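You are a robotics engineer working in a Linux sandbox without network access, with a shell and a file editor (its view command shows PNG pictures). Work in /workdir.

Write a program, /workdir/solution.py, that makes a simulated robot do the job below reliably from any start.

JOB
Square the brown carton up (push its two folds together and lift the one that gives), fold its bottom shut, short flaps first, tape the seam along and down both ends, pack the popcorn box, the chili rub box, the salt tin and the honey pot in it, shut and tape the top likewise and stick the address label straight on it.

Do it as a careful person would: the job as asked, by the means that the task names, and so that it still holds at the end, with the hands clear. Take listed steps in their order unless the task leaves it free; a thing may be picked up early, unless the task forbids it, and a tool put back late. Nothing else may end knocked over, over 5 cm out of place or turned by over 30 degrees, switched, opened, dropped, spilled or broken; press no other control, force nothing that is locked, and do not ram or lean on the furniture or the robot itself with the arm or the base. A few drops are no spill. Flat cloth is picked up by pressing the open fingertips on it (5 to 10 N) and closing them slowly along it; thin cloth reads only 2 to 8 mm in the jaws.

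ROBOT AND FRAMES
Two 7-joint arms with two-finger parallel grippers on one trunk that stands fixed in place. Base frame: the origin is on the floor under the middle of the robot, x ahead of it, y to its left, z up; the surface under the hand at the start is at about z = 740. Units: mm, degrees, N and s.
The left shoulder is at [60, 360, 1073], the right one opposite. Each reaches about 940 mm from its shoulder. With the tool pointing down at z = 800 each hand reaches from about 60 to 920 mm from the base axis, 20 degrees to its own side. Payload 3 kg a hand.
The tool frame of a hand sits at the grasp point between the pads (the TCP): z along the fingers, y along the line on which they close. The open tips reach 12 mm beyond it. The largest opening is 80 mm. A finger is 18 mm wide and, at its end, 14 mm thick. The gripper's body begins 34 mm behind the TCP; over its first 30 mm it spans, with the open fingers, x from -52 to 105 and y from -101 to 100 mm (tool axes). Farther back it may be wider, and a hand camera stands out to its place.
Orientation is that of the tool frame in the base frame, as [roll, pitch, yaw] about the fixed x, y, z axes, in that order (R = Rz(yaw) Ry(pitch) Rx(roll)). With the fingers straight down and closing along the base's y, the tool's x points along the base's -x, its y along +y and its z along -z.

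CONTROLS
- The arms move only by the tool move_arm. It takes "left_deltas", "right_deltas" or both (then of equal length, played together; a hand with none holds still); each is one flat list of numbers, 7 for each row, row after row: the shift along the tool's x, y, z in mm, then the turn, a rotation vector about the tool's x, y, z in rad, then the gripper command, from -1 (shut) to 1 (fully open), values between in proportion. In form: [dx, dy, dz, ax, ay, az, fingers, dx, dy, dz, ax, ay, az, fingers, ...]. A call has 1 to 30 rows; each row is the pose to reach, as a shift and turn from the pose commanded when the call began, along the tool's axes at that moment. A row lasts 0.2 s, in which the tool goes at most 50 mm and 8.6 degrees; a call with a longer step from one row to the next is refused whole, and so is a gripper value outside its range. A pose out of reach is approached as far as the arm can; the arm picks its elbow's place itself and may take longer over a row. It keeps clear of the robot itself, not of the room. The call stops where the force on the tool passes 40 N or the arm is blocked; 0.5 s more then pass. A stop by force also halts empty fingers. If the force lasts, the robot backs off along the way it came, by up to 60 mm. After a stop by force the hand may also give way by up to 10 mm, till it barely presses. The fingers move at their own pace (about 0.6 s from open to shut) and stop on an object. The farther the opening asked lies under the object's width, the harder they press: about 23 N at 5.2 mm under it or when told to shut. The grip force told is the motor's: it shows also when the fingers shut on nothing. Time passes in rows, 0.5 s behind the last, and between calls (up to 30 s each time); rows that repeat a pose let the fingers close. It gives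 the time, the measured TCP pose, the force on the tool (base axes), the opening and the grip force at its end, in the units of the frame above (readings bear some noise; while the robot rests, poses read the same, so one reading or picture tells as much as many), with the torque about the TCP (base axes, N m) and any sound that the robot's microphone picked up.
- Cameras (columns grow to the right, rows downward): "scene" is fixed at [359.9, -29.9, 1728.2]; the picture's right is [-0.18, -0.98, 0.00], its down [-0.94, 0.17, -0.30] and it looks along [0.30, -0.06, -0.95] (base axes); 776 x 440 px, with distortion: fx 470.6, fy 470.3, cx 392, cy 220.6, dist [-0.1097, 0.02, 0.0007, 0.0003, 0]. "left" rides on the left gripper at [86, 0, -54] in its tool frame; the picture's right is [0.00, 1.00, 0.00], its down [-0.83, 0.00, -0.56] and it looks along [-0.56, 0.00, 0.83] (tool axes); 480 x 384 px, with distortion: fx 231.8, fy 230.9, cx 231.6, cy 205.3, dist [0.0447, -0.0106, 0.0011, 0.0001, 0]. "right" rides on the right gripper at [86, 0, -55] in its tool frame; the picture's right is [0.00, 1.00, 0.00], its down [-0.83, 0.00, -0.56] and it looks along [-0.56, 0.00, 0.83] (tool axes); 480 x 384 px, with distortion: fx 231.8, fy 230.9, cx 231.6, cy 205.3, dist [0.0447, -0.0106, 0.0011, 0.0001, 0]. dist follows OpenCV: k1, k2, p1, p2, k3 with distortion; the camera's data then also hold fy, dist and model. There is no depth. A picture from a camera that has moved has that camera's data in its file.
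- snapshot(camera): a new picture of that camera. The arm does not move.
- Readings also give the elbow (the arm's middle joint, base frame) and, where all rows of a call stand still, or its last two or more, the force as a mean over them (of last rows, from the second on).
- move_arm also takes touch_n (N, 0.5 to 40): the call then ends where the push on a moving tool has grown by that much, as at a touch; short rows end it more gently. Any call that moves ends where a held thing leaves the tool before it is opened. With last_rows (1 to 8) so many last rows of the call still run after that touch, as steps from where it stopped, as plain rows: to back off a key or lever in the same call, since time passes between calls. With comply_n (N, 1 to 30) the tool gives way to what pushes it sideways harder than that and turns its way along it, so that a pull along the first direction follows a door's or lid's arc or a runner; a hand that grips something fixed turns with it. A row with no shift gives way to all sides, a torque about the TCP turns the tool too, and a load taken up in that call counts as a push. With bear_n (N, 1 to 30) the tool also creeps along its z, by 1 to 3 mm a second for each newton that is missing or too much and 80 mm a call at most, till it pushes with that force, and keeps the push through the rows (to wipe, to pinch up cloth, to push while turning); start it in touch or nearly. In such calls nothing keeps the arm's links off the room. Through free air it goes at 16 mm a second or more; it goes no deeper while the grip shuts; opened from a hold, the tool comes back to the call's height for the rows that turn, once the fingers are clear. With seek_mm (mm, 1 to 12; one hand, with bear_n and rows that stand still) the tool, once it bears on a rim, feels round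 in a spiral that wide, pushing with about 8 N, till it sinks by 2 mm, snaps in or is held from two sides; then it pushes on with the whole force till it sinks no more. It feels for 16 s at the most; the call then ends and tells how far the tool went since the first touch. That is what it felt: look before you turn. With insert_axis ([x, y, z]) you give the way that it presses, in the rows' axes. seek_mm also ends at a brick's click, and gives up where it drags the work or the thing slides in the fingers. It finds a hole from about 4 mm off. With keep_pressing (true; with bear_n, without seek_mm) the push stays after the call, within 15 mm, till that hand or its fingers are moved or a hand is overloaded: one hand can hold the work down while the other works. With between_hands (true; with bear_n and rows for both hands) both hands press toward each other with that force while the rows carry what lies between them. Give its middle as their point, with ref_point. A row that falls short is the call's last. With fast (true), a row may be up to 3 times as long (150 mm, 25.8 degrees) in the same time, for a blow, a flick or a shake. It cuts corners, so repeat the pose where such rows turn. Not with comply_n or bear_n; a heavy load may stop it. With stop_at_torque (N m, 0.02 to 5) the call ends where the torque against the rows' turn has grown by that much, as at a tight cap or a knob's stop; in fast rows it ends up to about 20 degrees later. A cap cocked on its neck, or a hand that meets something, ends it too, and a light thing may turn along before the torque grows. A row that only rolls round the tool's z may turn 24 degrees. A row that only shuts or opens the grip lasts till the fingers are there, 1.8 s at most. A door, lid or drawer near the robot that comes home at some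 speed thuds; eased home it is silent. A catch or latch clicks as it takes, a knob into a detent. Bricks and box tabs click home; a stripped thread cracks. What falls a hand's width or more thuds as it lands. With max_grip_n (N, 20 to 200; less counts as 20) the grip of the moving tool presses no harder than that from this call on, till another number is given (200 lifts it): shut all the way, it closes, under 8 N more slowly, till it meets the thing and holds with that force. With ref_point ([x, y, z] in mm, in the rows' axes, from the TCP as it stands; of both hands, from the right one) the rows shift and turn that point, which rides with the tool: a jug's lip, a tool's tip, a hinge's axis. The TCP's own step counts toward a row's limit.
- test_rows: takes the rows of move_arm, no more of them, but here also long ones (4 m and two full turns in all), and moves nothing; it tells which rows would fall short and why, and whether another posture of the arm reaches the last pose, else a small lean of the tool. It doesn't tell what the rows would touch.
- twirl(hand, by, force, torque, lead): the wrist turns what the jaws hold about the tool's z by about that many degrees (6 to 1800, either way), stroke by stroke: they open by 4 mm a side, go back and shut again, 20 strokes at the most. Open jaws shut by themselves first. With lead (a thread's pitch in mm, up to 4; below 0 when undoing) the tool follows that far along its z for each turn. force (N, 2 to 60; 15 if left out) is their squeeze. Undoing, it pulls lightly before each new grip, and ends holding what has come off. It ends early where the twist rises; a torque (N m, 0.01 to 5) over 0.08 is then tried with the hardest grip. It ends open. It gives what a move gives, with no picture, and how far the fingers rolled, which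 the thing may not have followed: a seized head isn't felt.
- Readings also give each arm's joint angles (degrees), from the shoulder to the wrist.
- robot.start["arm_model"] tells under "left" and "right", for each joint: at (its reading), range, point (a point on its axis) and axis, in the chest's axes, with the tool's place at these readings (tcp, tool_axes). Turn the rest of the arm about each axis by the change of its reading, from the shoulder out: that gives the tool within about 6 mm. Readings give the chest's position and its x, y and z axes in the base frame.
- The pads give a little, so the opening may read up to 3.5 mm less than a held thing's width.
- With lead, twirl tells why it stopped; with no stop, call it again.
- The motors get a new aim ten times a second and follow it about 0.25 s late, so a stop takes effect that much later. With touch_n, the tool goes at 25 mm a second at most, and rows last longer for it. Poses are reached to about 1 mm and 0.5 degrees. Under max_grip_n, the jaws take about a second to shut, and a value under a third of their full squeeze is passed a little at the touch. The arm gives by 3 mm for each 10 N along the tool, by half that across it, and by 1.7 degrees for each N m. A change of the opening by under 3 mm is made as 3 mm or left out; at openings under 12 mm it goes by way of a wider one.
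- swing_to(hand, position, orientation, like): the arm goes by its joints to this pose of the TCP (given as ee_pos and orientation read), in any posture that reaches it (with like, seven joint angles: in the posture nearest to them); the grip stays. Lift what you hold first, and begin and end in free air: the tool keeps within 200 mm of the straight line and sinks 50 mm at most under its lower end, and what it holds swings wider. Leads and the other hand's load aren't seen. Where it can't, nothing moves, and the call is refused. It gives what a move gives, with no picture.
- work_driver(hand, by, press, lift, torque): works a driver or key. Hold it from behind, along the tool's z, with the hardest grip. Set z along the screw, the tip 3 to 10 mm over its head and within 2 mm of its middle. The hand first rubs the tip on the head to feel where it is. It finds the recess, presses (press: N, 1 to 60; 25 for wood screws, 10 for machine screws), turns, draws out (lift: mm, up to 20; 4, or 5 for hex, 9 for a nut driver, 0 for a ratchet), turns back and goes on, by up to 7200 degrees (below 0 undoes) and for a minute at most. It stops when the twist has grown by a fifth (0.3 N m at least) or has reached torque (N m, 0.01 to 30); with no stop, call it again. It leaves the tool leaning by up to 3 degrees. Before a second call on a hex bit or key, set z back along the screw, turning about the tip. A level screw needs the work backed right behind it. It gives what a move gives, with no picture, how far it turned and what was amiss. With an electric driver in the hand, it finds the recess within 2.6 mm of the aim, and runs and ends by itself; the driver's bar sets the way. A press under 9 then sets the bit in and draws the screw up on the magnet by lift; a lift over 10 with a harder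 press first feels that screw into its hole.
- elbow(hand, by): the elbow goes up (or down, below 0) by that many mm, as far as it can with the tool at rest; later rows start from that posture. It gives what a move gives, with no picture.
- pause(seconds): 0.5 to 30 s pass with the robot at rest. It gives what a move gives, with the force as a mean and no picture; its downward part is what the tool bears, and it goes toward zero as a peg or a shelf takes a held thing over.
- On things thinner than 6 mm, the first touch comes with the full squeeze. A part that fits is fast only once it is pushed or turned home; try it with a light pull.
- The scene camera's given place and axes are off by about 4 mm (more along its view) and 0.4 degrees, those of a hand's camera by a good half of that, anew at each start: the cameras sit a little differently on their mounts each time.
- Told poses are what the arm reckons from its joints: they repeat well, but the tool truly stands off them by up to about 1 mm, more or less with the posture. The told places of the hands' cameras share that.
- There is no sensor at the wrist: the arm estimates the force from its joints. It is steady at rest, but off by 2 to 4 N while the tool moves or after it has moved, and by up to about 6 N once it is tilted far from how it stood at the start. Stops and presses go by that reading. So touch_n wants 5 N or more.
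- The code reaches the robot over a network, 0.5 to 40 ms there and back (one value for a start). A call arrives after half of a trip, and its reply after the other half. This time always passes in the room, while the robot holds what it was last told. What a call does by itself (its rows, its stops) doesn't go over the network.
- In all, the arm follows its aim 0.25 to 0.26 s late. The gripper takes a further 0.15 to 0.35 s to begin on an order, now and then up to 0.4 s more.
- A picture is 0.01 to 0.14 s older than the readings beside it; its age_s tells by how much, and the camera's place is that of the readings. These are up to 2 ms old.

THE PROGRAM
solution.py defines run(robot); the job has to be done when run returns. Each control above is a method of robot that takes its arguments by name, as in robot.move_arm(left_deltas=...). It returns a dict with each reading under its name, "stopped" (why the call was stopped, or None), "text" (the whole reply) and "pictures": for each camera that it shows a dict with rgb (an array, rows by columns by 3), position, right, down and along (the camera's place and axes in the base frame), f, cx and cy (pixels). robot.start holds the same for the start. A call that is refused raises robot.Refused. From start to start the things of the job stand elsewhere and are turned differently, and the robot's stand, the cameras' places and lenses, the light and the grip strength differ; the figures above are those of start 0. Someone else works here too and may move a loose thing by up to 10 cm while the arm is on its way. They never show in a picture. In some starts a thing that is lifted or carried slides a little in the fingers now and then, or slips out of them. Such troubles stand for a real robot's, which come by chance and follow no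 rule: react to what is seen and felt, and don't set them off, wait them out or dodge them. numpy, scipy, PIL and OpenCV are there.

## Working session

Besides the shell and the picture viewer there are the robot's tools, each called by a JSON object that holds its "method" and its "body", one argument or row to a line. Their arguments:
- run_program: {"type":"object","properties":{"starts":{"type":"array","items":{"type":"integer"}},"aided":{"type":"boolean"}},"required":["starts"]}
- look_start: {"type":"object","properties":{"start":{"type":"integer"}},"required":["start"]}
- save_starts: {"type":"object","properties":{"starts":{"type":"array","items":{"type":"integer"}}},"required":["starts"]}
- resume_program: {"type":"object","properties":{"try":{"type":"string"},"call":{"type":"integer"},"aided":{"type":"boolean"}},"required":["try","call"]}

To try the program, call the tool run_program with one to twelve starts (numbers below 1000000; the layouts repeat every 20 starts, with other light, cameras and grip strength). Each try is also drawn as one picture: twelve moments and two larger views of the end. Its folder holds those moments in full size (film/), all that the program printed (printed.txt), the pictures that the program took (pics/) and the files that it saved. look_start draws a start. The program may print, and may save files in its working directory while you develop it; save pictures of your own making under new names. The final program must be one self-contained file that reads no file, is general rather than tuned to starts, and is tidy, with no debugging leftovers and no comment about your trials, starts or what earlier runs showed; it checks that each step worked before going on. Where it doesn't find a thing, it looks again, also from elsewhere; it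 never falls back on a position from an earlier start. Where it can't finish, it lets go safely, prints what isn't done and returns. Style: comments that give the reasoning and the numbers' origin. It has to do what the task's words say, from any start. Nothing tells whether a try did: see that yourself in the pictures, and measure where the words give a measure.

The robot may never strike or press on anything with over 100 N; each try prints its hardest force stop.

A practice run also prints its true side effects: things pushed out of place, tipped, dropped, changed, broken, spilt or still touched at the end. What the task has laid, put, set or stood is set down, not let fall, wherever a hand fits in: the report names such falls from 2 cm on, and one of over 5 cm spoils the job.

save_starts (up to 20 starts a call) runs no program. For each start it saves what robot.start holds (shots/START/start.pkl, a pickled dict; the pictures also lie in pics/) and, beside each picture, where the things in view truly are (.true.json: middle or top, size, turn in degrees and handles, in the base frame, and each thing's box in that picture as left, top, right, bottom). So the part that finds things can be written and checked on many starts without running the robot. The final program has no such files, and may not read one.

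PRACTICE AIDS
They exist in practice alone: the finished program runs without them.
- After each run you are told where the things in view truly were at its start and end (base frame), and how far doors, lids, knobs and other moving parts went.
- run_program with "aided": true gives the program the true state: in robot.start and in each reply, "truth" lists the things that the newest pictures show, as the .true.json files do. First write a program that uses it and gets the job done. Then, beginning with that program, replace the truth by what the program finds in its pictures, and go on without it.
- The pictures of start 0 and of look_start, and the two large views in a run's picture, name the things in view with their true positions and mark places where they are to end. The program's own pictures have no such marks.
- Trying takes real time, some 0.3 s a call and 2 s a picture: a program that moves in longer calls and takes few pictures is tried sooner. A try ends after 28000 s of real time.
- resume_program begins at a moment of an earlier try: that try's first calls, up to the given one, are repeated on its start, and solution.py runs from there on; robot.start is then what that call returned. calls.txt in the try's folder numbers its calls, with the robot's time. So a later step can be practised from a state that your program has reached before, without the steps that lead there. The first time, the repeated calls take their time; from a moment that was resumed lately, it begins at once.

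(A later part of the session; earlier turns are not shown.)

```bash
cd /workdir; cat src/b_see.py
```

```text
# ---------------------------------------------------------------------------- shapes
Thing = namedtuple("Thing", "xy yaw")
# The carton while it lies on a long wall: the middle of the left fold, the heading from there to
# the right fold, and the angle by which the ring of walls has opened (2 when flat, 90 when square).
Sleeve = namedtuple("Sleeve", "fold yaw ring")
Good = namedtuple("Good", "width depth height form colour")
Lying = namedtuple("Lying", "xy yaw floor good")
GOODS = {"popcorn box": Good(72, 50, 38, "box", "yellow"), "chili rub box": Good(72, 46, 32, "box", "red"),
         "salt tin": Good(53, 53, 40, "can", "purple"), "honey pot": Good(49, 49, 46, "can", "yellow")}
BOARD, FEEDER = TABLE + 12, TABLE + 75  # the tops of the goods' board and of the label's feeder
CARD = 3.5  # the card's thickness; the walls are 220 and 150 long and 106 high, the flaps 76 wide


class Box(namedtuple("Box", "centre heading skew short_flaps long_flaps bottom_up")):
    """The standing carton, heading along its seam. The angles of its upper flaps, (far, near) and
    (left, right), are 0 upright, 90 shut and below 0 when they hang out."""

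    @property
    def rim(self):
        """The height of the long flaps' creases. Bottom up, the carton stands on its top flaps."""
        return TABLE + 106 + (76.5 if self.bottom_up else 1.5)

    def is_at(self, centre, heading):
        return np.linalg.norm(self.centre - centre) < 12 and abs(self.heading - heading) < 4

    def gap(self, xy, overhang=0):
        """How far xy lies outside the walls, or outside long flaps that hang out by `overhang`."""
        local = point(xy - self.centre, 0) @ turned(Z, self.heading)
        return np.linalg.norm(np.maximum(abs(local[:2]) - (110, 75 + overhang), 0))


class Shape(namedtuple("Shape", "points runs swell panels paint")):
    """An outline in short pieces (middle, run, and half the sheet's thickness along its normal),
    the panels that may hide it (corner and two sides), and points that bear the thing's colour."""

    def join(self, *others):
        return Shape(*map(np.concatenate, zip(self, *others)))

    def painted(self, points):
        return self._replace(paint=np.array(points, float))

    def moved(self, axes, origin):
        panels = self.panels @ axes.T
        panels[:, 0] += origin
        return Shape(self.points @ axes.T + origin, self.runs @ axes.T, self.swell @ axes.T, panels,
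                     self.paint @ axes.T + origin)


def grid(xs, ys, zs):
    return np.array(list(product(xs, ys, zs)), float)


def sheets(panels, thickness=0.01, pieces=10):
    """Flat panels, each with its four edges."""
    panels = np.array(panels, float)
    corner, a, b = panels[:, 0], panels[:, 1], panels[:, 2]
    starts, edges = np.stack([corner, corner + a, corner + a + b, corner + b], 1), np.stack([a, b, -a, -b], 1)
    points = starts[:, :, None] + edges[:, :, None] * ((np.arange(pieces) + 0.5) / pieces)[:, None]
    normal = np.cross(a, b)
    swell = normal * thickness / 2 / np.linalg.norm(normal, axis=1, keepdims=True)
    return Shape(points.reshape(-1, 3), np.repeat(edges.reshape(-1, 3), pieces, 0) / pieces,
                 np.repeat(swell, 4 * pieces, 0), panels, np.zeros((0, 3)))


def line(corners, pieces=1):
    """An edge through the corners that hides nothing."""
    corners = np.array(corners, float)
    runs = np.diff(corners, axis=0) / pieces
    points = (corners[:-1, None] + runs[:, None] * (np.arange(pieces) + 0.5)[:, None]).reshape(-1, 3)
    return Shape(points, np.repeat(runs, pieces, 0), 0 * points + 0.005 * Z, np.zeros((0, 3, 3)), np.zeros((0, 3)))


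def circle(radius, step=10):
    return np.array([level(angle) for angle in range(0, 361, step)]) * radius


def sleeve_shape(ring):
    """Origin at the left fold, x along the wall that lies on the table. The flaps stand straight
    out; the short ones are hinged a card's thickness nearer, and 2 mm slots part them all."""
    short, long = 150 * (X * cs(ring) + Z * sn(ring)), 220 * X
    panels, corner = [], point((0, 0), TABLE + 3.5)
    for side, end in ((short, 126), (long, 129.5), (-short, 126), (-long, 129.5)):
        along = unit(side)
        middle = corner + np.cross(along, Y) * CARD / 2
        panels.append((middle - 53 * Y, side, 106 * Y))
        panels += [(middle + 2 * along + 53 * y, side - 4 * along, (end - 53) * y) for y in (Y, -Y)]
        corner = corner + side
    return sheets(panels, CARD)


def box_shape(rim, skew, left, right, far, near):
    """Origin under the middle, x along the long walls; `skew` is how far it is out of square."""
    short, long = 150 * level(90 + skew), 220 * X
    panels, corner = [], point(-(short + long) / 2, TABLE)
    for side, angle, hinge in zip((long, short, -long, -short), (right, far, left, near), (rim, rim - CARD) * 2):
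        along = unit(side)
        inward = np.cross(Z, along)
        middle = corner - inward * CARD / 2
        panels.append((middle, side, Z * (hinge - TABLE)))
        panels.append((point(middle, hinge) + 2 * along, side - 4 * along, 76 * (Z * cs(angle) + inward * sn(angle))))
        corner = corner + side
    return sheets(panels, CARD)


def gun_shape():
    """The tape gun lying on its side: the red handle's top, the red hub and the roll round it.
    Origin at the place to grip, which is as near to the roll as the fingers fit; x toward the head."""
    hub = np.array([74.5, 29.0, 795.0])
    handle = sheets([((-113, -10.3, 783), 128 * X, 20.6 * Y)]).painted(grid((-95, -50, -5), (-7, 0, 7), [783]))
    return handle.join(line(hub + circle(37)).painted(hub + circle(26, 40)), line(hub + circle(54)))


def fallen_gun_shape():
    """The gun from any side, about its handle's axis: the handle and both rims of roll and roller."""
    corner, a, b, c = np.array([-113, -10.3, -13]), 128 * X, 20.6 * Y, 26 * Z
    handle = sheets([(corner, a, b), (corner + c, a, b), (corner, a, c), (corner + b, a, c)], pieces=4)
    rims = [line(np.array([x, y, z]) + circle(radius, step)) for z in (-24, 26)
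            for x, y, radius, step in ((74.5, 29, 54, 15), (180.5, -32.5, 12, 45))]
    return handle.join(*rims).painted(grid(range(-105, 10, 16), (-6, 6), (-8, 8)))


def good_shape(good, floor):
    """y along its width, where the jaws are to close. A "roll" is a can on its side."""
    half = np.array([good.depth, good.width, good.height]) / 2
    middle = Z * (floor + half[2])
    if good.form == "can":
        lid = middle + Z * half[2]
        return line(lid + circle(half[0])).painted(lid + circle(0.8 * half[0], 30))
    a, b, up = np.diag(2 * half)
    if good.form == "roll":
        arc = circle(half[0])[:19, [0, 2, 1]]
        ends = [line(middle + side * b / 2 + arc) for side in (1, -1)]
        paint = middle + grid((-0.8, 0, 0.8), (-0.8, 0, 0.8), [0]) * half
        return sheets([(middle - (a + b) / 2, a, b)]).join(*ends).painted(paint)
    foot = middle - half
    walls = sheets([(foot, a, up), (foot + b, a, up), (foot, b, up), (foot + a, b, up)], pieces=4)
    paint = middle + grid((-1, 1), (-1, -0.4, 0.4, 1), (-1, 1)) * (half - 3)  # the print is in the middle
    return sheets([(foot + up, a, b)]).join(walls).painted(paint)


def tipped(good):
    """The good lying on its side."""
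    if good.form == "box":
        return good._replace(depth=good.height, height=good.depth)
    return good._replace(width=good.height, height=good.width, form="roll")


def label_shape(height):
    return sheets([((-57, -38, height), 114 * X, 76 * Y)]).painted(grid((-48, 0, 48), (-32, 0, 32), [height]))


def pads_shape():
    """The black pads of the open fingers as the hand's own camera sees them, in the tool frame."""
    left, right = (line([(7.4, y * 40.5, 10.6), (7.4, y * 50.5, 10.6), (7.4, y * 50.5, -4.7)], 5).join(
        line([(7.4, y * 49.5, -4.7), (-10.2, y * 49.5, -4.7), (-10.2, y * 41, -4.7)], 5)) for y in (1, -1))
    return left.join(right)


# ---------------------------------------------------------------------------- seeing
# Card and table may be equally bright, so edges are sought in brightness and in two colour contrasts:
# a fine one that parts one brown from another, and red against blue. They are mixed from logarithms,
# whose steps do not depend on exposure or colour cast.
TONES = np.array([[1 / 3, 1 / 3, 1 / 3], [3.6, -5, 1.4], [1, 0, -1]], np.float32)
DIRECTIONS = 12
# Hue, its spread and the least saturation of the gun and the chili rub, the popcorn and the honey,
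# and the salt tin.
COLOURS = {"red": (4, 13, 0.52), "yellow": (42, 19, 0.66), "purple": (290, 55, 0.25)}


class View:
    """A picture without its distortion, and how clear an edge of each direction is at each pixel."""

    def __init__(self, picture):
        camera = np.array([[picture["f"], 0, picture["cx"]], [0, picture["fy"], picture["cy"]], [0, 0, 1]])
        rgb, distortion = np.asarray(picture["rgb"], np.float32), np.array(picture["dist"], float)
        self.size = np.array(rgb.shape[1::-1])
        maps = cv2.initUndistortRectifyMap(camera, distortion, None, camera, self.size, cv2.CV_32FC1)
        rgb = cv2.remap(rgb, *maps, cv2.INTER_LINEAR, borderMode=cv2.BORDER_REPLICATE)
        self.eye = np.array(picture["position"], float)
        self.lens = camera @ np.array([picture[axis] for axis in ("right", "down", "along")])
        logs = cv2.GaussianBlur(np.log(rgb + 16), (0, 0), 0.8)
        tones, self.redness = logs @ TONES.T, logs[..., 0] - logs[..., 1]
        slope_x, slope_y = (cv2.Sobel(tones, -1, *order) / 8 for order in ((1, 0), (0, 1)))
        column, row = np.meshgrid(np.arange(-5, 6), np.arange(-5, 6))
        edges = []
        for angle in np.arange(DIRECTIONS) * 180 / DIRECTIONS:
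            # Averaging along the edge quiets grain and print. Steps saturate from 6 % a pixel on, so
            # that a faint edge of card counts beside a bold one, and only what stands out is kept.
            c, s = float(cs(angle)), float(sn(angle))
            stroke = np.exp(-((column * c + row * s) / 4.5) ** 2 - ((row * c - column * s) / 0.6) ** 2)
            step = cv2.filter2D(slope_y * c - slope_x * s, -1, stroke / stroke.sum())
            step = np.sqrt(np.einsum("ijk,ijk->ij", step, step))
            step = step / (step + 0.06)
            edges.append(step - cv2.blur(step, (13, 13)))
        self.edges = np.array(edges)
        self.edges[:, (0, -1)] = self.edges[:, :, (0, -1)] = 0
        self.wide_edges = np.array([cv2.dilate(edge, np.ones((3, 3))) for edge in self.edges])
        hue, saturation, value = cv2.split(cv2.cvtColor(cv2.GaussianBlur(rgb, (0, 0), 1.2) / 255, cv2.COLOR_RGB2HSV))
        self.masks = {colour: (abs((hue - middle + 180) % 360 - 180) < spread) & (saturation > least) & (value > 0.1)
                      for colour, (middle, spread, least) in COLOURS.items()}
        self.masks["white"] = (saturation < 0.25) & (value > 0.45)

    def in_frame(self, origin, axes):
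        """The same view, taking points of another frame."""
        view = copy(self)
        view.eye, view.lens = (self.eye - origin) @ axes, self.lens @ axes
        return view

    def pixels(self, points):
        ray = (points - self.eye) @ self.lens.T
        return ray[..., :2] / np.maximum(ray[..., 2:], 1)

    def index(self, pixels):
        column, row = np.moveaxis(np.clip(np.rint(pixels), 0, self.size - 1).astype(int), -1, 0)
        return row, column

    def shows(self, colour, points):
        return self.masks[colour][self.index(self.pixels(points))]

    def shows_tape(self, points, across):
        """The tape is 48 wide and, in light or shade, 10 to 20 % redder than the card beside it."""
        here, left, right = (self.redness[self.index(self.pixels(points + across * aside))] for aside in (0, 48, -48))
        return np.mean(here - (left + right) / 2 > 0.05) > 0.75

    def outline(self, shape):
        """The pieces in sight: their numbers, their offset to the sheet's contour, their run in pixels."""
        normal = np.cross(shape.panels[:, 1], shape.panels[:, 2])
        normal /= np.linalg.norm(normal, axis=1, keepdims=True)
        to_panel = np.linalg.inv(np.stack([shape.panels[:, 1], shape.panels[:, 2], normal], 1))
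        local = (np.vstack([shape.points, self.eye]) - shape.panels[:, :1]) @ to_panel
        there, eye = local[:, :-1], local[:, -1:]
        behind = there[..., 2] * np.sign(eye[..., 2]) < -CARD
        through = there + (eye - there) * (abs(there[..., 2:]) / (abs(there[..., 2:]) + abs(eye[..., 2:]) + 1e-9))
        seen = np.flatnonzero(~(behind & (abs(through[..., :2] - 0.5) < 0.51).all(-1)).any(0))
        # Of the two faces of a thick sheet, the one that bounds it in the picture gives the edge.
        points, runs, swell = shape.points[seen], shape.runs[seen], shape.swell[seen]
        sight = points - self.eye
        side = -np.sign(np.sum(sight * swell, 1) * np.sum(sight * np.cross(runs, swell), 1))
        return seen, swell * side[:, None], self.pixels(points + runs / 2) - self.pixels(points - runs / 2)


def direction(runs):
    return np.rint(np.arctan2(runs[:, 1], runs[:, 0]) / np.pi * DIRECTIONS).astype(int) % DIRECTIONS


def shared_lengths(pixels, runs):
    """The pieces' lengths in the picture. Those within a pixel or two of one line, like the edges
    of a flap that is seen edge on, share its length."""
    lengths = np.linalg.norm(runs, axis=1, keepdims=True) + 1e-9
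    along = runs / lengths
    ahead, aside = (axis @ pixels.T - np.sum(axis * pixels, 1, keepdims=True)
                    for axis in (along, along[:, ::-1] * (-1, 1)))
    half = abs(along @ runs.T) / 2
    overlap = np.maximum(np.minimum(ahead + half, lengths / 2) - np.maximum(ahead - half, -lengths / 2), 0)
    return lengths[:, 0] / np.maximum(1, np.sum(overlap / lengths * np.clip(1.5 - abs(aside) / 2, 0, 1), 1))


class Fit:
    """Lays shape(values) on the edges of some views. The first two values are x and y."""

    def __init__(self, views, shape, colour=None):
        self.views, self.shape, self.colour = views, shape, colour

    def paint(self, shape, shifts=np.zeros((1, 1, 3))):
        """For each shift, the share of the painted points that show the colour."""
        return np.mean([view.shows(self.colour, shape.paint + shifts).mean(1) for view in self.views], axis=0)

    def score(self, values, shifts=np.zeros((1, 1, 3))):
        """For each shift, the outline's length weighted by how clear its edges are. Pieces on no
        edge (under 0.07) count against it."""
        shape, total, length = self.shape(values), np.zeros(len(shifts)), 0
        paint = self.paint(shape, shifts) if self.colour else total.copy()
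        hopeful = paint >= paint.max() / 2
        for view in self.views:
            seen, swell, runs = view.outline(shape)
            lengths = shared_lengths(view.pixels(shape.points[seen] + swell), runs)
            row, column = view.index(view.pixels(shape.points[seen] + swell + shifts[hopeful]))
            total[hopeful] += (view.wide_edges[direction(runs), row, column] - 0.07) @ lengths
            length += lengths.sum()
        return np.where(hopeful, total + 0.3 * paint * length, -np.inf)

    def search(self, values, number, choices, reach=0, step=1):
        """The best of the choices for one of the values, each tried on a grid of places."""
        offsets = np.arange(-reach, reach + step / 2, step)
        shifts = np.stack(np.meshgrid(offsets, offsets, [0]), -1).reshape(-1, 1, 3)
        tries = np.tile(values, (len(choices), 1))
        tries[:, number] = choices
        scores = np.array([self.score(each, shifts) for each in tries])
        best, shift = np.unravel_index(scores.argmax(), scores.shape)
        tries[best, :2] += shifts[shift, 0, :2]
        return tries[best]

    def place(self, values, reach, step, turn, turn_step):
        """The best place and yaw (the third value) on a grid round the given ones."""
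        return self.search(values, 2, values[2] + np.arange(-turn, turn + 1, turn_step), reach, step)

    def refine(self, values, reaches=(4, 3, 2, 2)):
        """Gauss-Newton steps toward the nearest clear edges within so many pixels. Returns the
        values and the support: the share of the outline that lies on an edge."""
        for reach in reaches:
            shape, nudged = self.shape(values), [self.shape(values + d) for d in np.eye(len(values)) * 0.5]
            offsets = np.arange(-reach, reach + 0.1, 0.25)
            normal, gain, found, whole = 0.02 * np.eye(len(values)), 0, 0, 1e-9
            for view in self.views:
                seen, swell, runs = view.outline(shape)
                lengths = np.linalg.norm(runs, axis=1) + 1e-9
                across = runs[:, ::-1] * (-1, 1) / lengths[:, None]
                pixels = view.pixels(shape.points[seen] + swell)
                column, row = np.moveaxis(pixels[:, None] + offsets[:, None] * across[:, None], -1, 0)
                clear = map_coordinates(view.edges, (direction(runs)[:, None] + 0 * row, row, column), order=1)
                gap = offsets[(clear - 0.04 * (offsets / reach) ** 2).argmax(1)]
                on_edge = (clear.max(1) > 0.08) & (abs(gap) < reach)
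                weight = lengths * on_edge * np.minimum(clear.max(1), 0.25) / (1 + (2 * gap / reach) ** 2)
                moves = np.array([view.pixels(each.points[seen] + swell) - pixels for each in nudged])
                slopes = 2 * np.sum(moves * across, 2)
                normal += (slopes * weight) @ slopes.T
                gain += (slopes * weight) @ gap
                found += lengths @ on_edge
                whole += lengths @ ((pixels > 0) & (pixels < view.size)).all(1)
            values = values + np.linalg.solve(normal, gain)
        return values, found / whole


def lying(model):
    """shape(values) for a model on the table: x, y, yaw, and then the model's own values."""
    return lambda values: model(*values[3:]).moved(turned(Z, values[2]), point(values, 0))


class Sight:
    """Finds the things of the job in the hand cameras' pictures, or gives None."""

    def __init__(self, robot, arms):
        self.robot, self.arms = robot, arms
        self.mount_error = {}

    def picture(self, hand):
        return self.robot.snapshot(camera=hand)["pictures"][hand]

    def view(self, hand):
        """A camera sits a few mm off its told place. The first picture with open jaws shows by how
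        much, as the pads' place on the hand is known."""
        view, (tcp, axes) = View(self.picture(hand)), self.arms.pose(hand)
        if hand not in self.mount_error and self.arms.width(hand) > 79:
            fit = Fit([view.in_frame(tcp, axes)], lambda shift: pads_shape().moved(np.eye(3), shift))
            shift, support = fit.refine(fit.place(np.zeros(3), 8, 1, 8, 1))
            if support > 0.9:
                self.mount_error[hand] = shift
        view.eye -= axes @ self.mount_error.get(hand, np.zeros(3))
        return view

    def carton(self, fit, guess, turn, rings, flaps=()):
        """The better of a search near the guess and one 120 mm round it, as far as someone may
        have moved it. The angles are tried one after the other. Many of the carton's edges are
        too faint to see, so a good half of them will do."""
        near, far = fit.place(guess, 16, 4, 9, 3), fit.place(guess, 120, 6, turn, 4)
        fits = []
        for values in [near] + [far] * bool(abs(far - near).max() > 8):
            for reach, step in ((16, 4), (4, 2)):
                values = fit.place(fit.search(values, 3, rings, reach, step), reach, step, step * 2, step / 2)
                for number, angles in enumerate(flaps, 4):
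                    values = fit.search(values, number, angles)
            fits.append(fit.refine(values))
        values, support = max(fits, key=lambda each: fit.score(each[0])[0])
        return values if support > 0.55 else None

    def sleeve(self, views, expected):
        guess = np.array([*expected.fold, expected.yaw, expected.ring], float)
        values = self.carton(Fit(views, lying(sleeve_shape)), guess, 36, range(2, 120, 3))
        return None if values is None else Sleeve(values[:2], *values[2:])

    def box(self, views, expected):
        """Flaps that lie under others, or under tape, are taken to be shut."""
        free = 0 if min(expected.long_flaps) > 80 else 2 if min(expected.long_flaps) > 30 else 4
        shut = (90,) * (4 - free)
        flaps = (*expected.long_flaps, *expected.short_flaps)[:free]
        guess = np.array([*expected.centre, expected.heading, expected.skew, *flaps], float)
        long, short = range(-90, 91, 5), range(-20, 111, 5)
        values = self.carton(Fit(views, lying(lambda *angles: box_shape(expected.rim, *angles, *shut))), guess,
                             20, range(-36, 37, 3), (long, long, short, short)[:free])
        if values is None:
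            return None
        flaps = (*values[4:], *shut)
        return Box(values[:2], values[2], values[3], flaps[2:], flaps[:2], expected.bottom_up)

    def thing(self, views, shape, colour, expected, reach, turn):
        """The best place for a coloured shape, and its merit: 1 if all edges and all the colour are there."""
        fit = Fit(views, lying(lambda: shape), colour)
        values = fit.place(np.array([*expected.xy, expected.yaw], float), reach, 4, turn, 5)
        values, support = fit.refine(fit.place(values, 4, 1, min(turn, 4), 1), (3, 2, 2))
        merit = 0.7 * support + 0.3 * fit.paint(fit.shape(values))[0]
        return Thing(values[:2], values[2] if turn else expected.yaw), merit

    def gun(self, views, expected):
        """Near where it is expected, or else, as after a fall, farther off and turned any way."""
        for reach, turn in ((140, 30), (260, 180)):
            gun, merit = self.thing(views, gun_shape(), "red", expected, reach, turn)
            if merit > 0.78:
                return gun
        return None

    def fallen_gun(self, views):
        """The gun's origin and axes in any pose, and the fit's support. Its handle is the longest
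        straight run of places that are red in most views; the roll tells its ends and sides apart."""
        def redness(points):
            return np.mean([view.shows("red", points) for view in views], axis=0)

        places = grid(range(460, 980, 7), range(-860, -60, 7), range(750, 1000, 7))
        red = places[redness(places) > 0.6]
        if not len(red):
            return None
        slants, run = grid(range(0, 180, 10), range(-60, 61, 10), [0]), grid(range(-60, 61, 15), (-7, 7), [0])
        merits = np.array([redness(red[:, None] + run @ euler(slant).T).sum(1) for slant in slants])
        slant, middle = np.unravel_index(merits.argmax(), merits.shape)
        (yaw, pitch, _), shape = slants[slant], fallen_gun_shape()
        fit = Fit(views, lambda values: shape.moved(euler(values[3:]), values[:3]), "red")
        values = max((np.array([*red[middle] + ahead * euler(angles)[:, 0], *angles]) for ahead in range(25, 75, 8)
                      for roll in range(0, 360, 15) for angles in ((yaw, pitch, roll), (yaw + 180, -pitch, roll))),
                     key=lambda each: fit.score(each)[0])
        for step, number in product((4, 2), (2, 4, 3, 5)):
            values = fit.search(values, number, values[number] + step * np.arange(-3, 4), 2 * step, step)
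        values, support = fit.refine(values)
        return values[:3], euler(values[3:]), support

    def gun_sag(self):
        """By how many degrees the held gun's head has sunk about the line on which the jaws close.
        The camera looks down on the handle's tail, whose sides it sees as those of a rounded bar."""
        view = self.view("right").in_frame(*self.arms.pose("right"))

        def clearness(sag, shift):
            axes = turned(Y, sag)
            half = 12.9 / np.sqrt(1 - (17.5 / (view.eye @ axes[:, 2])) ** 2)
            tail = np.linspace(45, 90 - 2.2 * sag, 30)
            edges = (view.pixels(grid(tail, [shift + y], [0]) @ axes.T) for y in (half, -half))
            return sum(view.edges[(direction(edge[-1:] - edge[:1]), *view.index(edge))].mean() for edge in edges)

        return max(product(np.arange(-3, 19, 0.25), np.arange(-1.5, 1.6, 0.25)), key=lambda each: clearness(*each))[0]

    def good(self, views, name, expected, reach):
        """On the board or the table, upright or on its side: the more usual way wins a tie."""
        found = []
        for doubt, good, floor in ((0, GOODS[name], BOARD), (0.03, GOODS[name], TABLE),
                                   (0.05, tipped(GOODS[name]), BOARD), (0.08, tipped(GOODS[name]), TABLE)):
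            turn = 0 if good.form == "can" else 90
            thing, merit = self.thing(views, good_shape(good, floor), good.colour, expected, reach, turn)
            found.append((merit - doubt, Lying(*thing, floor, good)))
        merit, best = max(found, key=lambda each: each[0])
        return best if merit > 0.72 else None

    def still_there(self, views, expected):
        """The fingers hide some of it, so it only has to fit there about as well as anywhere near."""
        shape = good_shape(expected.good, expected.floor)
        here, elsewhere = (self.thing(views, shape, expected.good.colour, expected, reach, 0)[1] for reach in (0, 60))
        return here > max(0.6, elsewhere - 0.07)

    def label(self, views, expected, height):
        label, merit = self.thing(views, label_shape(height), "white", expected, 140, 35)
        return label if merit > 0.78 else None
```

```bash
cd /workdir; cat dev.py devtail.py x8.py x_shoot.py t_fall.py
```

```text
"""dev harness: truth eyes, logging, data capture"""
import numpy as np, pickle, cv2, traceback, time, os, sys
import kin
C='brown carton'
def hd(a): return np.array([np.cos(np.radians(a)),np.sin(np.radians(a)),0.])
def wrap(a,p=360): return (a+p/2)%p-p/2
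def ring(T):
    for k in('left wall','right wall'):
        if f'{C} {k}' in T: return T[f'{C} {k}']['now']
    return 180-T[f'{C} back wall']['now']
def t_sleeve(T):
    th=ring(T)
    if C in T: yaw=T[C]['yaw']; A=np.array(T[C]['centre'])-110*hd(yaw)
    else:
        w=T[f'{C} back wall']; yaw=np.degrees(np.arctan2(-w['axis'][1],-w['axis'][0]))-90; A=np.array(w['centre'])-(110+150*np.cos(np.radians(th)))*hd(yaw)
    return A[:2],yaw,th
def t_box(T,h0):
    f=T[C]; yaw=f['yaw']; th=ring(T); c=np.array(f['centre'],float)
    w=[T[k] for k in(f'{C} left wall',f'{C} right wall',f'{C} back wall') if k in T][0]
    s=np.sign(np.cross(hd(yaw),np.array(w['centre'])-c)[2]); cen=c+75*hd(yaw+s*th)+1.75*hd(yaw+s*90)
    up=f['centre'][2]>830; h=h0+wrap(yaw-h0,180); same=abs(wrap(yaw-h))<90; e='bottom' if up else 'top'
    g=lambda k: T.get(f'{C} {k} {e} flap',{}).get('now',np.nan)
    sh=(g('right'),g('left')) if same else (g('left'),g('right'))
    lo=(g('back'),g('front')) if (s>0)==same else (g('front'),g('back'))
    return cen[:2],h,s*(th-90),sh,lo,up
def t_gun(T):
    g=T['red tape gun']; y=g['yaw']; return (np.array(g['centre'])-39*hd(y)-18*hd(y+90))[:2],y
def t_thing(T,name):
    g=T[name]; return np.array(g['centre'][:2],float),wrap(g['yaw']+90,180)
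def fmt(x):
    if isinstance(x,(tuple,list,np.ndarray)): return '('+','.join(fmt(v) for v in x)+')'
    if isinstance(x,(bool,np.bool_,str)) or x is None: return str(x)
    return f'{x:.1f}'.rstrip('0').rstrip('.')
def flat(t): return np.concatenate([np.ravel(x).astype(float) for x in t])
LOG=[]; TRUTH=os.path.exists('/workdir/use_truth')
def log(*a):
    with open('log.txt','a') as f: print(*a,file=f)
def patch(G):
    Sight,Arms,Job=G['Sight'],G['Arms'],G['Job']; S={'n':0,'T':{},'calls':0}
    truth_mode=G.get('USE_TRUTH',False)
    def picture(self,camera):
        r=self.robot.snapshot(camera=camera); S['calls']+=1; p=dict(r['pictures'][camera]); p['truth']={t['name']:t for t in r.get('truth') or []}; p['camera']=camera
        p['q']={h:S['job'].arms.joints(h) for h in('left','right')}; p['tool']={h:S['job'].arms.pose(h) for h in('left','right')}
        return p
    def save(kind,pics,**kw):
        P=[]
        for p in pics:
            p=dict(p); p['png']=cv2.imencode('.png',p.pop('rgb')[...,::-1])[1]; P.append({k:v for k,v in p.items() if k in('png','truth','camera','q','tool','position','right','down','along','f','fy','cx','cy','dist')})
        pickle.dump(dict(kind=kind,pics=P,**kw),open(f"d{S['n']:03d}_{kind}.pkl",'wb')); S['n']+=1
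    globals()['SAVE']=save
    def merged(self,pics,need):
        T={}
        for p in pics: T.update(p['truth'])
        if need not in T and S['aided']:
            T={**{t['name']:t for t in self.robot.snapshot(camera='scene').get('truth') or []},**T}; S['calls']+=1
        return T
    def wrapf(kind,tf,make,need):
        real=getattr(Sight,kind,None)
        def f(self,views,*args):
            pics=[v.pic for v in views]
            T=merged(self,pics,need(args)) if truth_mode else {k:v for p in pics for k,v in p['truth'].items()}
            try: t=make(*tf(T,args))
            except (KeyError,IndexError): t=None
            if t is not None and kind=='box':
                e=args[0]; fill=lambda a,b: tuple(y if np.isnan(x) else x for x,y in zip(a,b)); t=t._replace(short_flaps=fill(t.short_flaps,e.short_flaps),long_flaps=fill(t.long_flaps,e.long_flaps))
            save(kind,pics,args=[tuple(a[:2] if kind=='good' else a) if isinstance(a,tuple) else a for a in args],true=None if t is None else tuple(t),T=T)
            if truth_mode: out=t
            else: S['sup']=[]; S['merit']=[]; out=real(self,views,*args)
            log(f"[{S['calls']}] d{S['n']-1} {kind}",args[0] if kind=='good' else '',fmt(out[:3]+(out.good.height,) if out and kind=='good' else out),'' if truth_mode else f'ERR {fmt(flat(out[:2] if kind=="good" else out)[:8]-flat(t)[:8]) if out and t else fmt(t)} s{[round(float(x),2) for x in S["merit"] or S["sup"]]}')
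            if kind in('box','sleeve'): log('      q',fmt(S['job'].arms.joints('left').round()),fmt(S['job'].arms.joints('right').round()),'aimerr',[fmt(S['job'].arms.aim[h][0]-S['job'].arms.pose(h)[0]) for h in('left','right')])
            return out
        setattr(Sight,kind,f)
    Sight.picture=picture
    S['sup']=[]; S['merit']=[]; refine=G['Fit'].refine; thing=Sight.thing
    def refine2(*a): r=refine(*a); S['sup'].append(r[1]); return r
    def thing2(*a): r=thing(*a); S['merit'].append(r[1]); return r
    G['Fit'].refine=refine2; Sight.thing=thing2
    vinit=G['View'].__init__
    def vinit2(self,p): vinit(self,p); self.pic=p
    G['View'].__init__=vinit2
    view=Sight.view
    def view2(self,h):
        had=h in self.mount_error; v=view(self,h)
        if not had and h in self.mount_error: log('   mount',h,fmt(self.mount_error[h])); save('cal',[v.pic])
        return v
    Sight.view=view2
    let_go=Job.let_go
    def let_go2(self):
        log('LET GO',repr(sys.exc_info()[1])[:400])
        if G.get('ABORT'): raise SystemError('abort')
        let_go(self)
    Job.let_go=let_go2
    wrapf('sleeve',lambda T,a:t_sleeve(T),G['Sleeve'],lambda a:C)
    wrapf('box',lambda T,a:t_box(T,a[0].heading),G['Box'],lambda a:C)
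    wrapf('gun',lambda T,a:t_gun(T),G['Thing'],lambda a:'red tape gun')
    wrapf('good',lambda T,a:t_thing(T,a[0]),G['Thing'],lambda a:a[0])
    wrapf('label',lambda T,a:t_thing(T,'address label'),G['Thing'],lambda a:'address label')
    st=Sight.still_there
    def st2(self,views,e):
        name=sys._getframe(1).f_locals['name']; p=views[0].pic; r=st(self,views,e); save('good',[p],args=[name,tuple(e[:2])],true=t_thing(p['truth'],name) if name in p['truth'] else None,T=p['truth'],last=True)
        if not r: log(f"   d{S['n']-1} still",r)
        return r
    sag=Sight.gun_sag
    def sag2(self): r=sag(self); log('   sag',r); return r
    Sight.gun_sag=sag2
    shows_tape=G['View'].shows_tape
    def shows_tape2(self,points,across):
        r=shows_tape(self,points,across); a,b,c=(self.redness[self.index(self.pixels(points+across*k))] for k in(0,48,-48)); d=a-(b+c)/2
        if len(points)<10: save('mark',[self.pic],tag='leg',T=self.pic['truth'],points=points,across=across)
        log('   tape',self.pic['camera'],len(points),r,f'd{S["n"]-1}',np.round(100*d).astype(int).tolist()); return r
    G['View'].shows_tape=shows_tape2
    grip=Arms.grip
    def grip2(self,h,o):
        r=grip(self,h,o)
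        if o==0: log('   grip',h,r,self.now[h+'_finger_force'])
        return r
    Arms.grip=grip2
    Sight.still_there=st2
    play=Arms.play
    def play2(self,paths,options):
        Q={h:self.joints(h) for h in('left','right')}; w=(999,0,0,0); n=len(next(iter(paths.values())))
        for k in list(range(0,n,2))+[n-1]:
            for h,P in paths.items(): Q[h],_=kin.ik(h,*P[k],Q[h],it=4)
            w=min(w,kin.clear(Q['left'],Q['right'])+(k,))
        fr=[f for f in traceback.extract_stack() if f.filename==G['run'].__code__.co_filename and f.name not in('go','<genexpr>','feel','shift','grip')][-1]; at=f'{fr.name}:{fr.lineno}'
        if w[0]<12: log(f'   CLEAR {w[0]:.0f} L{w[1]} R{w[2]} row {w[3]}/{n} {at}')
        S['calls']+=1
        try: return play(self,paths,options)
        finally:
            t=self.now['text']; extra=[l for l in t.split('\n') if any(w in l.lower() for w in('sound','heard','thud','click','slip','reach','left the')) and 'rip' not in l]
            snd=' '.join(l[6:].strip() for l in t.split('\n') if l.startswith('heard')); extra=[l[:150] for l in extra if not l.startswith('heard') and not l.startswith('stopped')]
            if self.now['stopped'] or extra: log(f"   [{S['calls']}] {at} STOP",(self.now['stopped'] or '').split(';')[0].replace('stopped in ','').replace('the force on the tool ',''),extra or '',snd)
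            elif fr.name in G.get('TRACE',()) or snd.replace('rip','').strip(' ,'): log(f"    . [{S['calls']}] {at} L",fmt(self.force('left')),'R',fmt(self.force('right')),self.width('left'),self.width('right'),snd)
            m=min(kin.margin(h,self.joints(h)) for h in paths)
            if m<2: log(f'   LIMIT {at}',[fmt(self.joints(h).round()) for h in paths])
    Arms.play=play2
    for nm in('wait','swing'):
        def mk(f):
            def g(self,*a,**k): S['calls']+=1; return f(self,*a,**k)
            return g
        setattr(Arms,nm,mk(getattr(Arms,nm)))
    feel=Arms.feel
    def feel2(self,station,depths,push,enough):
        vals=[]
        def p(): vals.append(push()); return vals[-1]
        d=feel(self,station,depths,p,enough); log('   feel',sys._getframe(1).f_code.co_name,d,fmt(np.array(vals[1:])-vals[0])); return d
    Arms.feel=feel2
    def mark(self,tag):
        a=self.arms; log(f"   [{S['calls']}] {tag} L",fmt(a.force('left')),'R',fmt(a.force('right')),'w',a.width('left'),a.width('right'))
        if tag in G.get('SHOOT',()):
            pics=[self.sight.picture(h) for h in('left','right')]; T={k:v for p in pics for k,v in p['truth'].items()}; save('mark',pics,tag=tag,T=T)
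            for h,names in(('right',('red tape gun',)),('left',('address label','popcorn box','chili rub box','salt tin','honey pot'))):
                p,R=a.pose(h)
                for n in names:
                    if n in T and np.linalg.norm(T[n]['centre']-p)<70: log('      in hand',n,fmt(R.T@(T[n]['centre']-p)),T[n].get('yaw'),T[n].get('tilt'))
    def after(nm):
        f=getattr(Job,nm)
        def g(self,*a): r=f(self,*a); mark(self,nm); return r
        setattr(Job,nm,g)
    for nm in G.get('SHOOT',()): after(nm)
    init=Job.__init__
    def init2(self,robot):
        S['job']=self; S['aided']='truth' in robot.start; S['calls']=G.get('CALL0',0)
        if 'left_ee_pos' not in robot.start: robot.start=robot.pause(seconds=0.5); S['calls']+=1
        init(self,robot)
    Job.__init__=init2
    run0=G['run']
    def run(robot):
        t0=time.time()
        try: (G.get('experiment') or run0)(robot)
        except Exception as e:
            log('EXC',repr(e),[f'{f.name}:{f.lineno}' for f in traceback.extract_tb(e.__traceback__)][2:]); print('EXC',repr(e)[:200],[f'{f.name}:{f.lineno}' for f in traceback.extract_tb(e.__traceback__)][2:4])
        log('real',round(time.time()-t0),'cpu',round(time.process_time()))
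    run.__code__=run.__code__.replace(co_filename=run0.__code__.co_filename) if False else run.__code__
    G['run_dev']=run


# ======================================================================== development only
import sys, pickle, traceback
sys.path.insert(0, '/workdir')
import dev
dev.patch(globals())
_run = run_dev


def run(robot):
    _run(robot)
def drop(j,robot):
    import dev
    a=j.arms; rng=np.random.default_rng(int(np.asarray(robot.start['pictures']['scene']['rgb'],float).sum()))
    j.see_gun(); j.take_gun(); P=j.raising_gun(j.gun); a.go(*P)
    pitch=rng.choice([90,90,105,115]); xy=(rng.uniform(560,720),rng.uniform(-620,-520)); z=rng.uniform(780,900); tilt=rng.choice([0,0,20,-20]); tail=rng.uniform(80,120)
    ax=reaching(tail,pitch); ax=turned(level(tail),tilt)@ax
    dev.log('drop',pitch,np.round(xy),round(z),tilt,round(tail))
    with suppress(Trouble): a.go({'right':placed(ROLLER,point(xy,z),ax)})
    a.grip('right',80); a.shift(right=-80*a.aim['right'][1][:,2]+40*Z)
def experiment(robot):
    import dev
    j=Job(robot); a=j.arms
    if a.now['time']<1: drop(j,robot)
    j.gun_held=False; j.let_go(); target=np.minimum(a.aim['right'][0][:2],(640,-400)); pics=[]
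    for r in range(2):
        for heading in (150,190,230,270):
            with suppress(OutOfReach): a.go({'right':(point(target,1080)+100*level(heading),leaning(level(heading),0))},jaws={'right':80})
            pics.append(j.sight.view('right').pic)
        T={k:v for p in pics for k,v in p['truth'].items()}; dev.SAVE('fallen',pics[-4:],T=T,mount=j.sight.mount_error); dev.log(T.get('red tape gun')); target=T['red tape gun']['centre'][:2]
SHOOT=('stow_good',); TRACE=('stick_tape','cut_tape')
import sys,glob,time,numpy as np,cv2,dd,fake
G=fake.load(); globals().update({k:v for k,v in G.items() if k[0]!='_'})
def cases():
    for s in(41,71):
        D=[dd.load(f) for n in range(16,21) for f in glob.glob(f'runs/077_start{s}/d{n:03d}_gun.pkl')]; yield f'077_{s}',[d['pics'][0] for d in D],D[0]['T']['red tape gun']
    for f in sorted(glob.glob('runs/*/d*_fallen.pkl')):
        d=dd.load(f); yield f[5:],d['pics'],d['T'].get('red tape gun')
def draw(view,p,shape):
    cam=np.array([[p['f'],0,p['cx']],[0,p['fy'],p['cy']],[0,0,1]]); im=cv2.undistort(p['rgb'],cam,np.array(p['dist'],float))
    seen,sw,runs=view.outline(shape); px=view.pixels(shape.points[seen])
    for a,r in zip(px,runs): cv2.line(im,tuple(np.int32(np.clip(a-r/2,-999,999)*8)),tuple(np.int32(np.clip(a+r/2,-999,999)*8)),(0,255,0),1,cv2.LINE_AA,3)
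    return im
if __name__=='__main__':
  ims=[]
  for nm,pics,T in cases():
    if sys.argv[1:] and not any(a in nm for a in sys.argv[1:]): continue
    views=[View(p) for p in pics]; t=time.time(); r=Sight(None,None).fallen_gun(views)
    if not r: print(nm,None); continue
    o,R,sup=r; print(nm,'err',(o+R@[39,18,0]-T['centre']).round(),(o-54*R[:,0]-T['handles'][0]).round(),'ypr',Rotation.from_matrix(R).as_euler('ZYX',degrees=True).round(),T['yaw'],round(sup,2),round(time.time()-t))
    ims+=[draw(v,p,fallen_gun_shape().moved(R,o)) for v,p in list(zip(views,pics))[-4:]]
  dd.sheet(ims[:16],4,'/tmp/m.png',0.8)
```

```bash
cd /workdir; export OMP_NUM_THREADS=1; ls runs/079_start48 runs/080_start41 runs/081_start71; cat runs/079_start48/log.txt | cut -c1-400; cat dd.py; timeout 500 python t_fall.py 079
```

```text
runs/079_start48:
calls.txt
d000_cal.pkl
d001_gun.pkl
d002_gun.pkl
d003_fallen.pkl
d004_fallen.pkl
film
film.png
log.txt
pics
printed.txt
solution.py

runs/080_start41:
calls.txt
d000_cal.pkl
d001_fallen.pkl
film
film.png
log.txt
pics
printed.txt
solution.py

runs/081_start71:
calls.txt
d000_cal.pkl
d001_fallen.pkl
film
film.png
log.txt
pics
printed.txt
solution.py
   mount right (-3,1.3,7.2)
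[2] d1 gun  ((608.4,-589.7),-5.8) ERR (-1.1,-1.2,-0.8) s[0.98]
[4] d2 gun  ((606.7,-589.9),-5.7) ERR (-2.9,-1.4,-0.7) s[0.96]
   grip right 22.0 37.0
drop 90 [ 643. -605.] 799 -20 90
LET GO None
   [14] let_go:1409 STOP  ['right hand out of reach, approached as far as the arm can: row 1 (row 1: the arm is stretched; short by 4.0 mm and 0.0 degrees)'] 
{'name': 'red tape gun', 'centre': [550.0, -602.0, 789.0], 'size': [307.0, 125.0, 58.0], 'yaw': -179.0, 'tilt': 90, 'foot_top_z': [676.0, 903.0], 'handles': [[643.0, -601.0, 772.0]]}
{'name': 'red tape gun', 'centre': [550.0, -602.0, 789.0], 'size': [307.0, 125.0, 58.0], 'yaw': -179.0, 'tilt': 90, 'foot_top_z': [676.0, 903.0], 'handles': [[643.0, -601.0, 772.0]]}
real 98 cpu 2
import pickle,glob,cv2,numpy as np
def load(f):
    d=pickle.load(open(f,'rb'))
    for p in d['pics']: p['rgb']=np.ascontiguousarray(cv2.imdecode(p['png'],1)[...,::-1])
    return d
def get(run,n): return load(glob.glob(f'/workdir/runs/{run}_*/d{n:03d}_*.pkl')[0])
def sheet(ims,cols,out='/workdir/v/m1.png',sc=1):
    ims=[cv2.resize(i,None,fx=sc,fy=sc,interpolation=cv2.INTER_AREA if sc<1 else cv2.INTER_CUBIC) for i in ims]; h=max(i.shape[0] for i in ims); w=max(i.shape[1] for i in ims)
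    W=np.zeros((h*((len(ims)+cols-1)//cols),w*cols,3),np.uint8)
    for k,i in enumerate(ims): W[k//cols*h:k//cols*h+i.shape[0],k%cols*w:k%cols*w+i.shape[1]]=i
    cv2.imwrite(out,W[...,::-1])
if __name__=='__main__':
    import sys
    sheet([p['rgb'] for n in sys.argv[3:] for p in get(sys.argv[1],int(n))['pics']],int(sys.argv[2]))
079_start48/d003_fallen.pkl err [ 1. 12.  4.] [-3. -1. -7.] ypr [-176.  -19. -174.] -179.0 0.45 1
079_start48/d004_fallen.pkl err [  4. -21.  20.] [-5. -3. -2.] ypr [-179.  -24.    7.] -179.0 0.49 1
```

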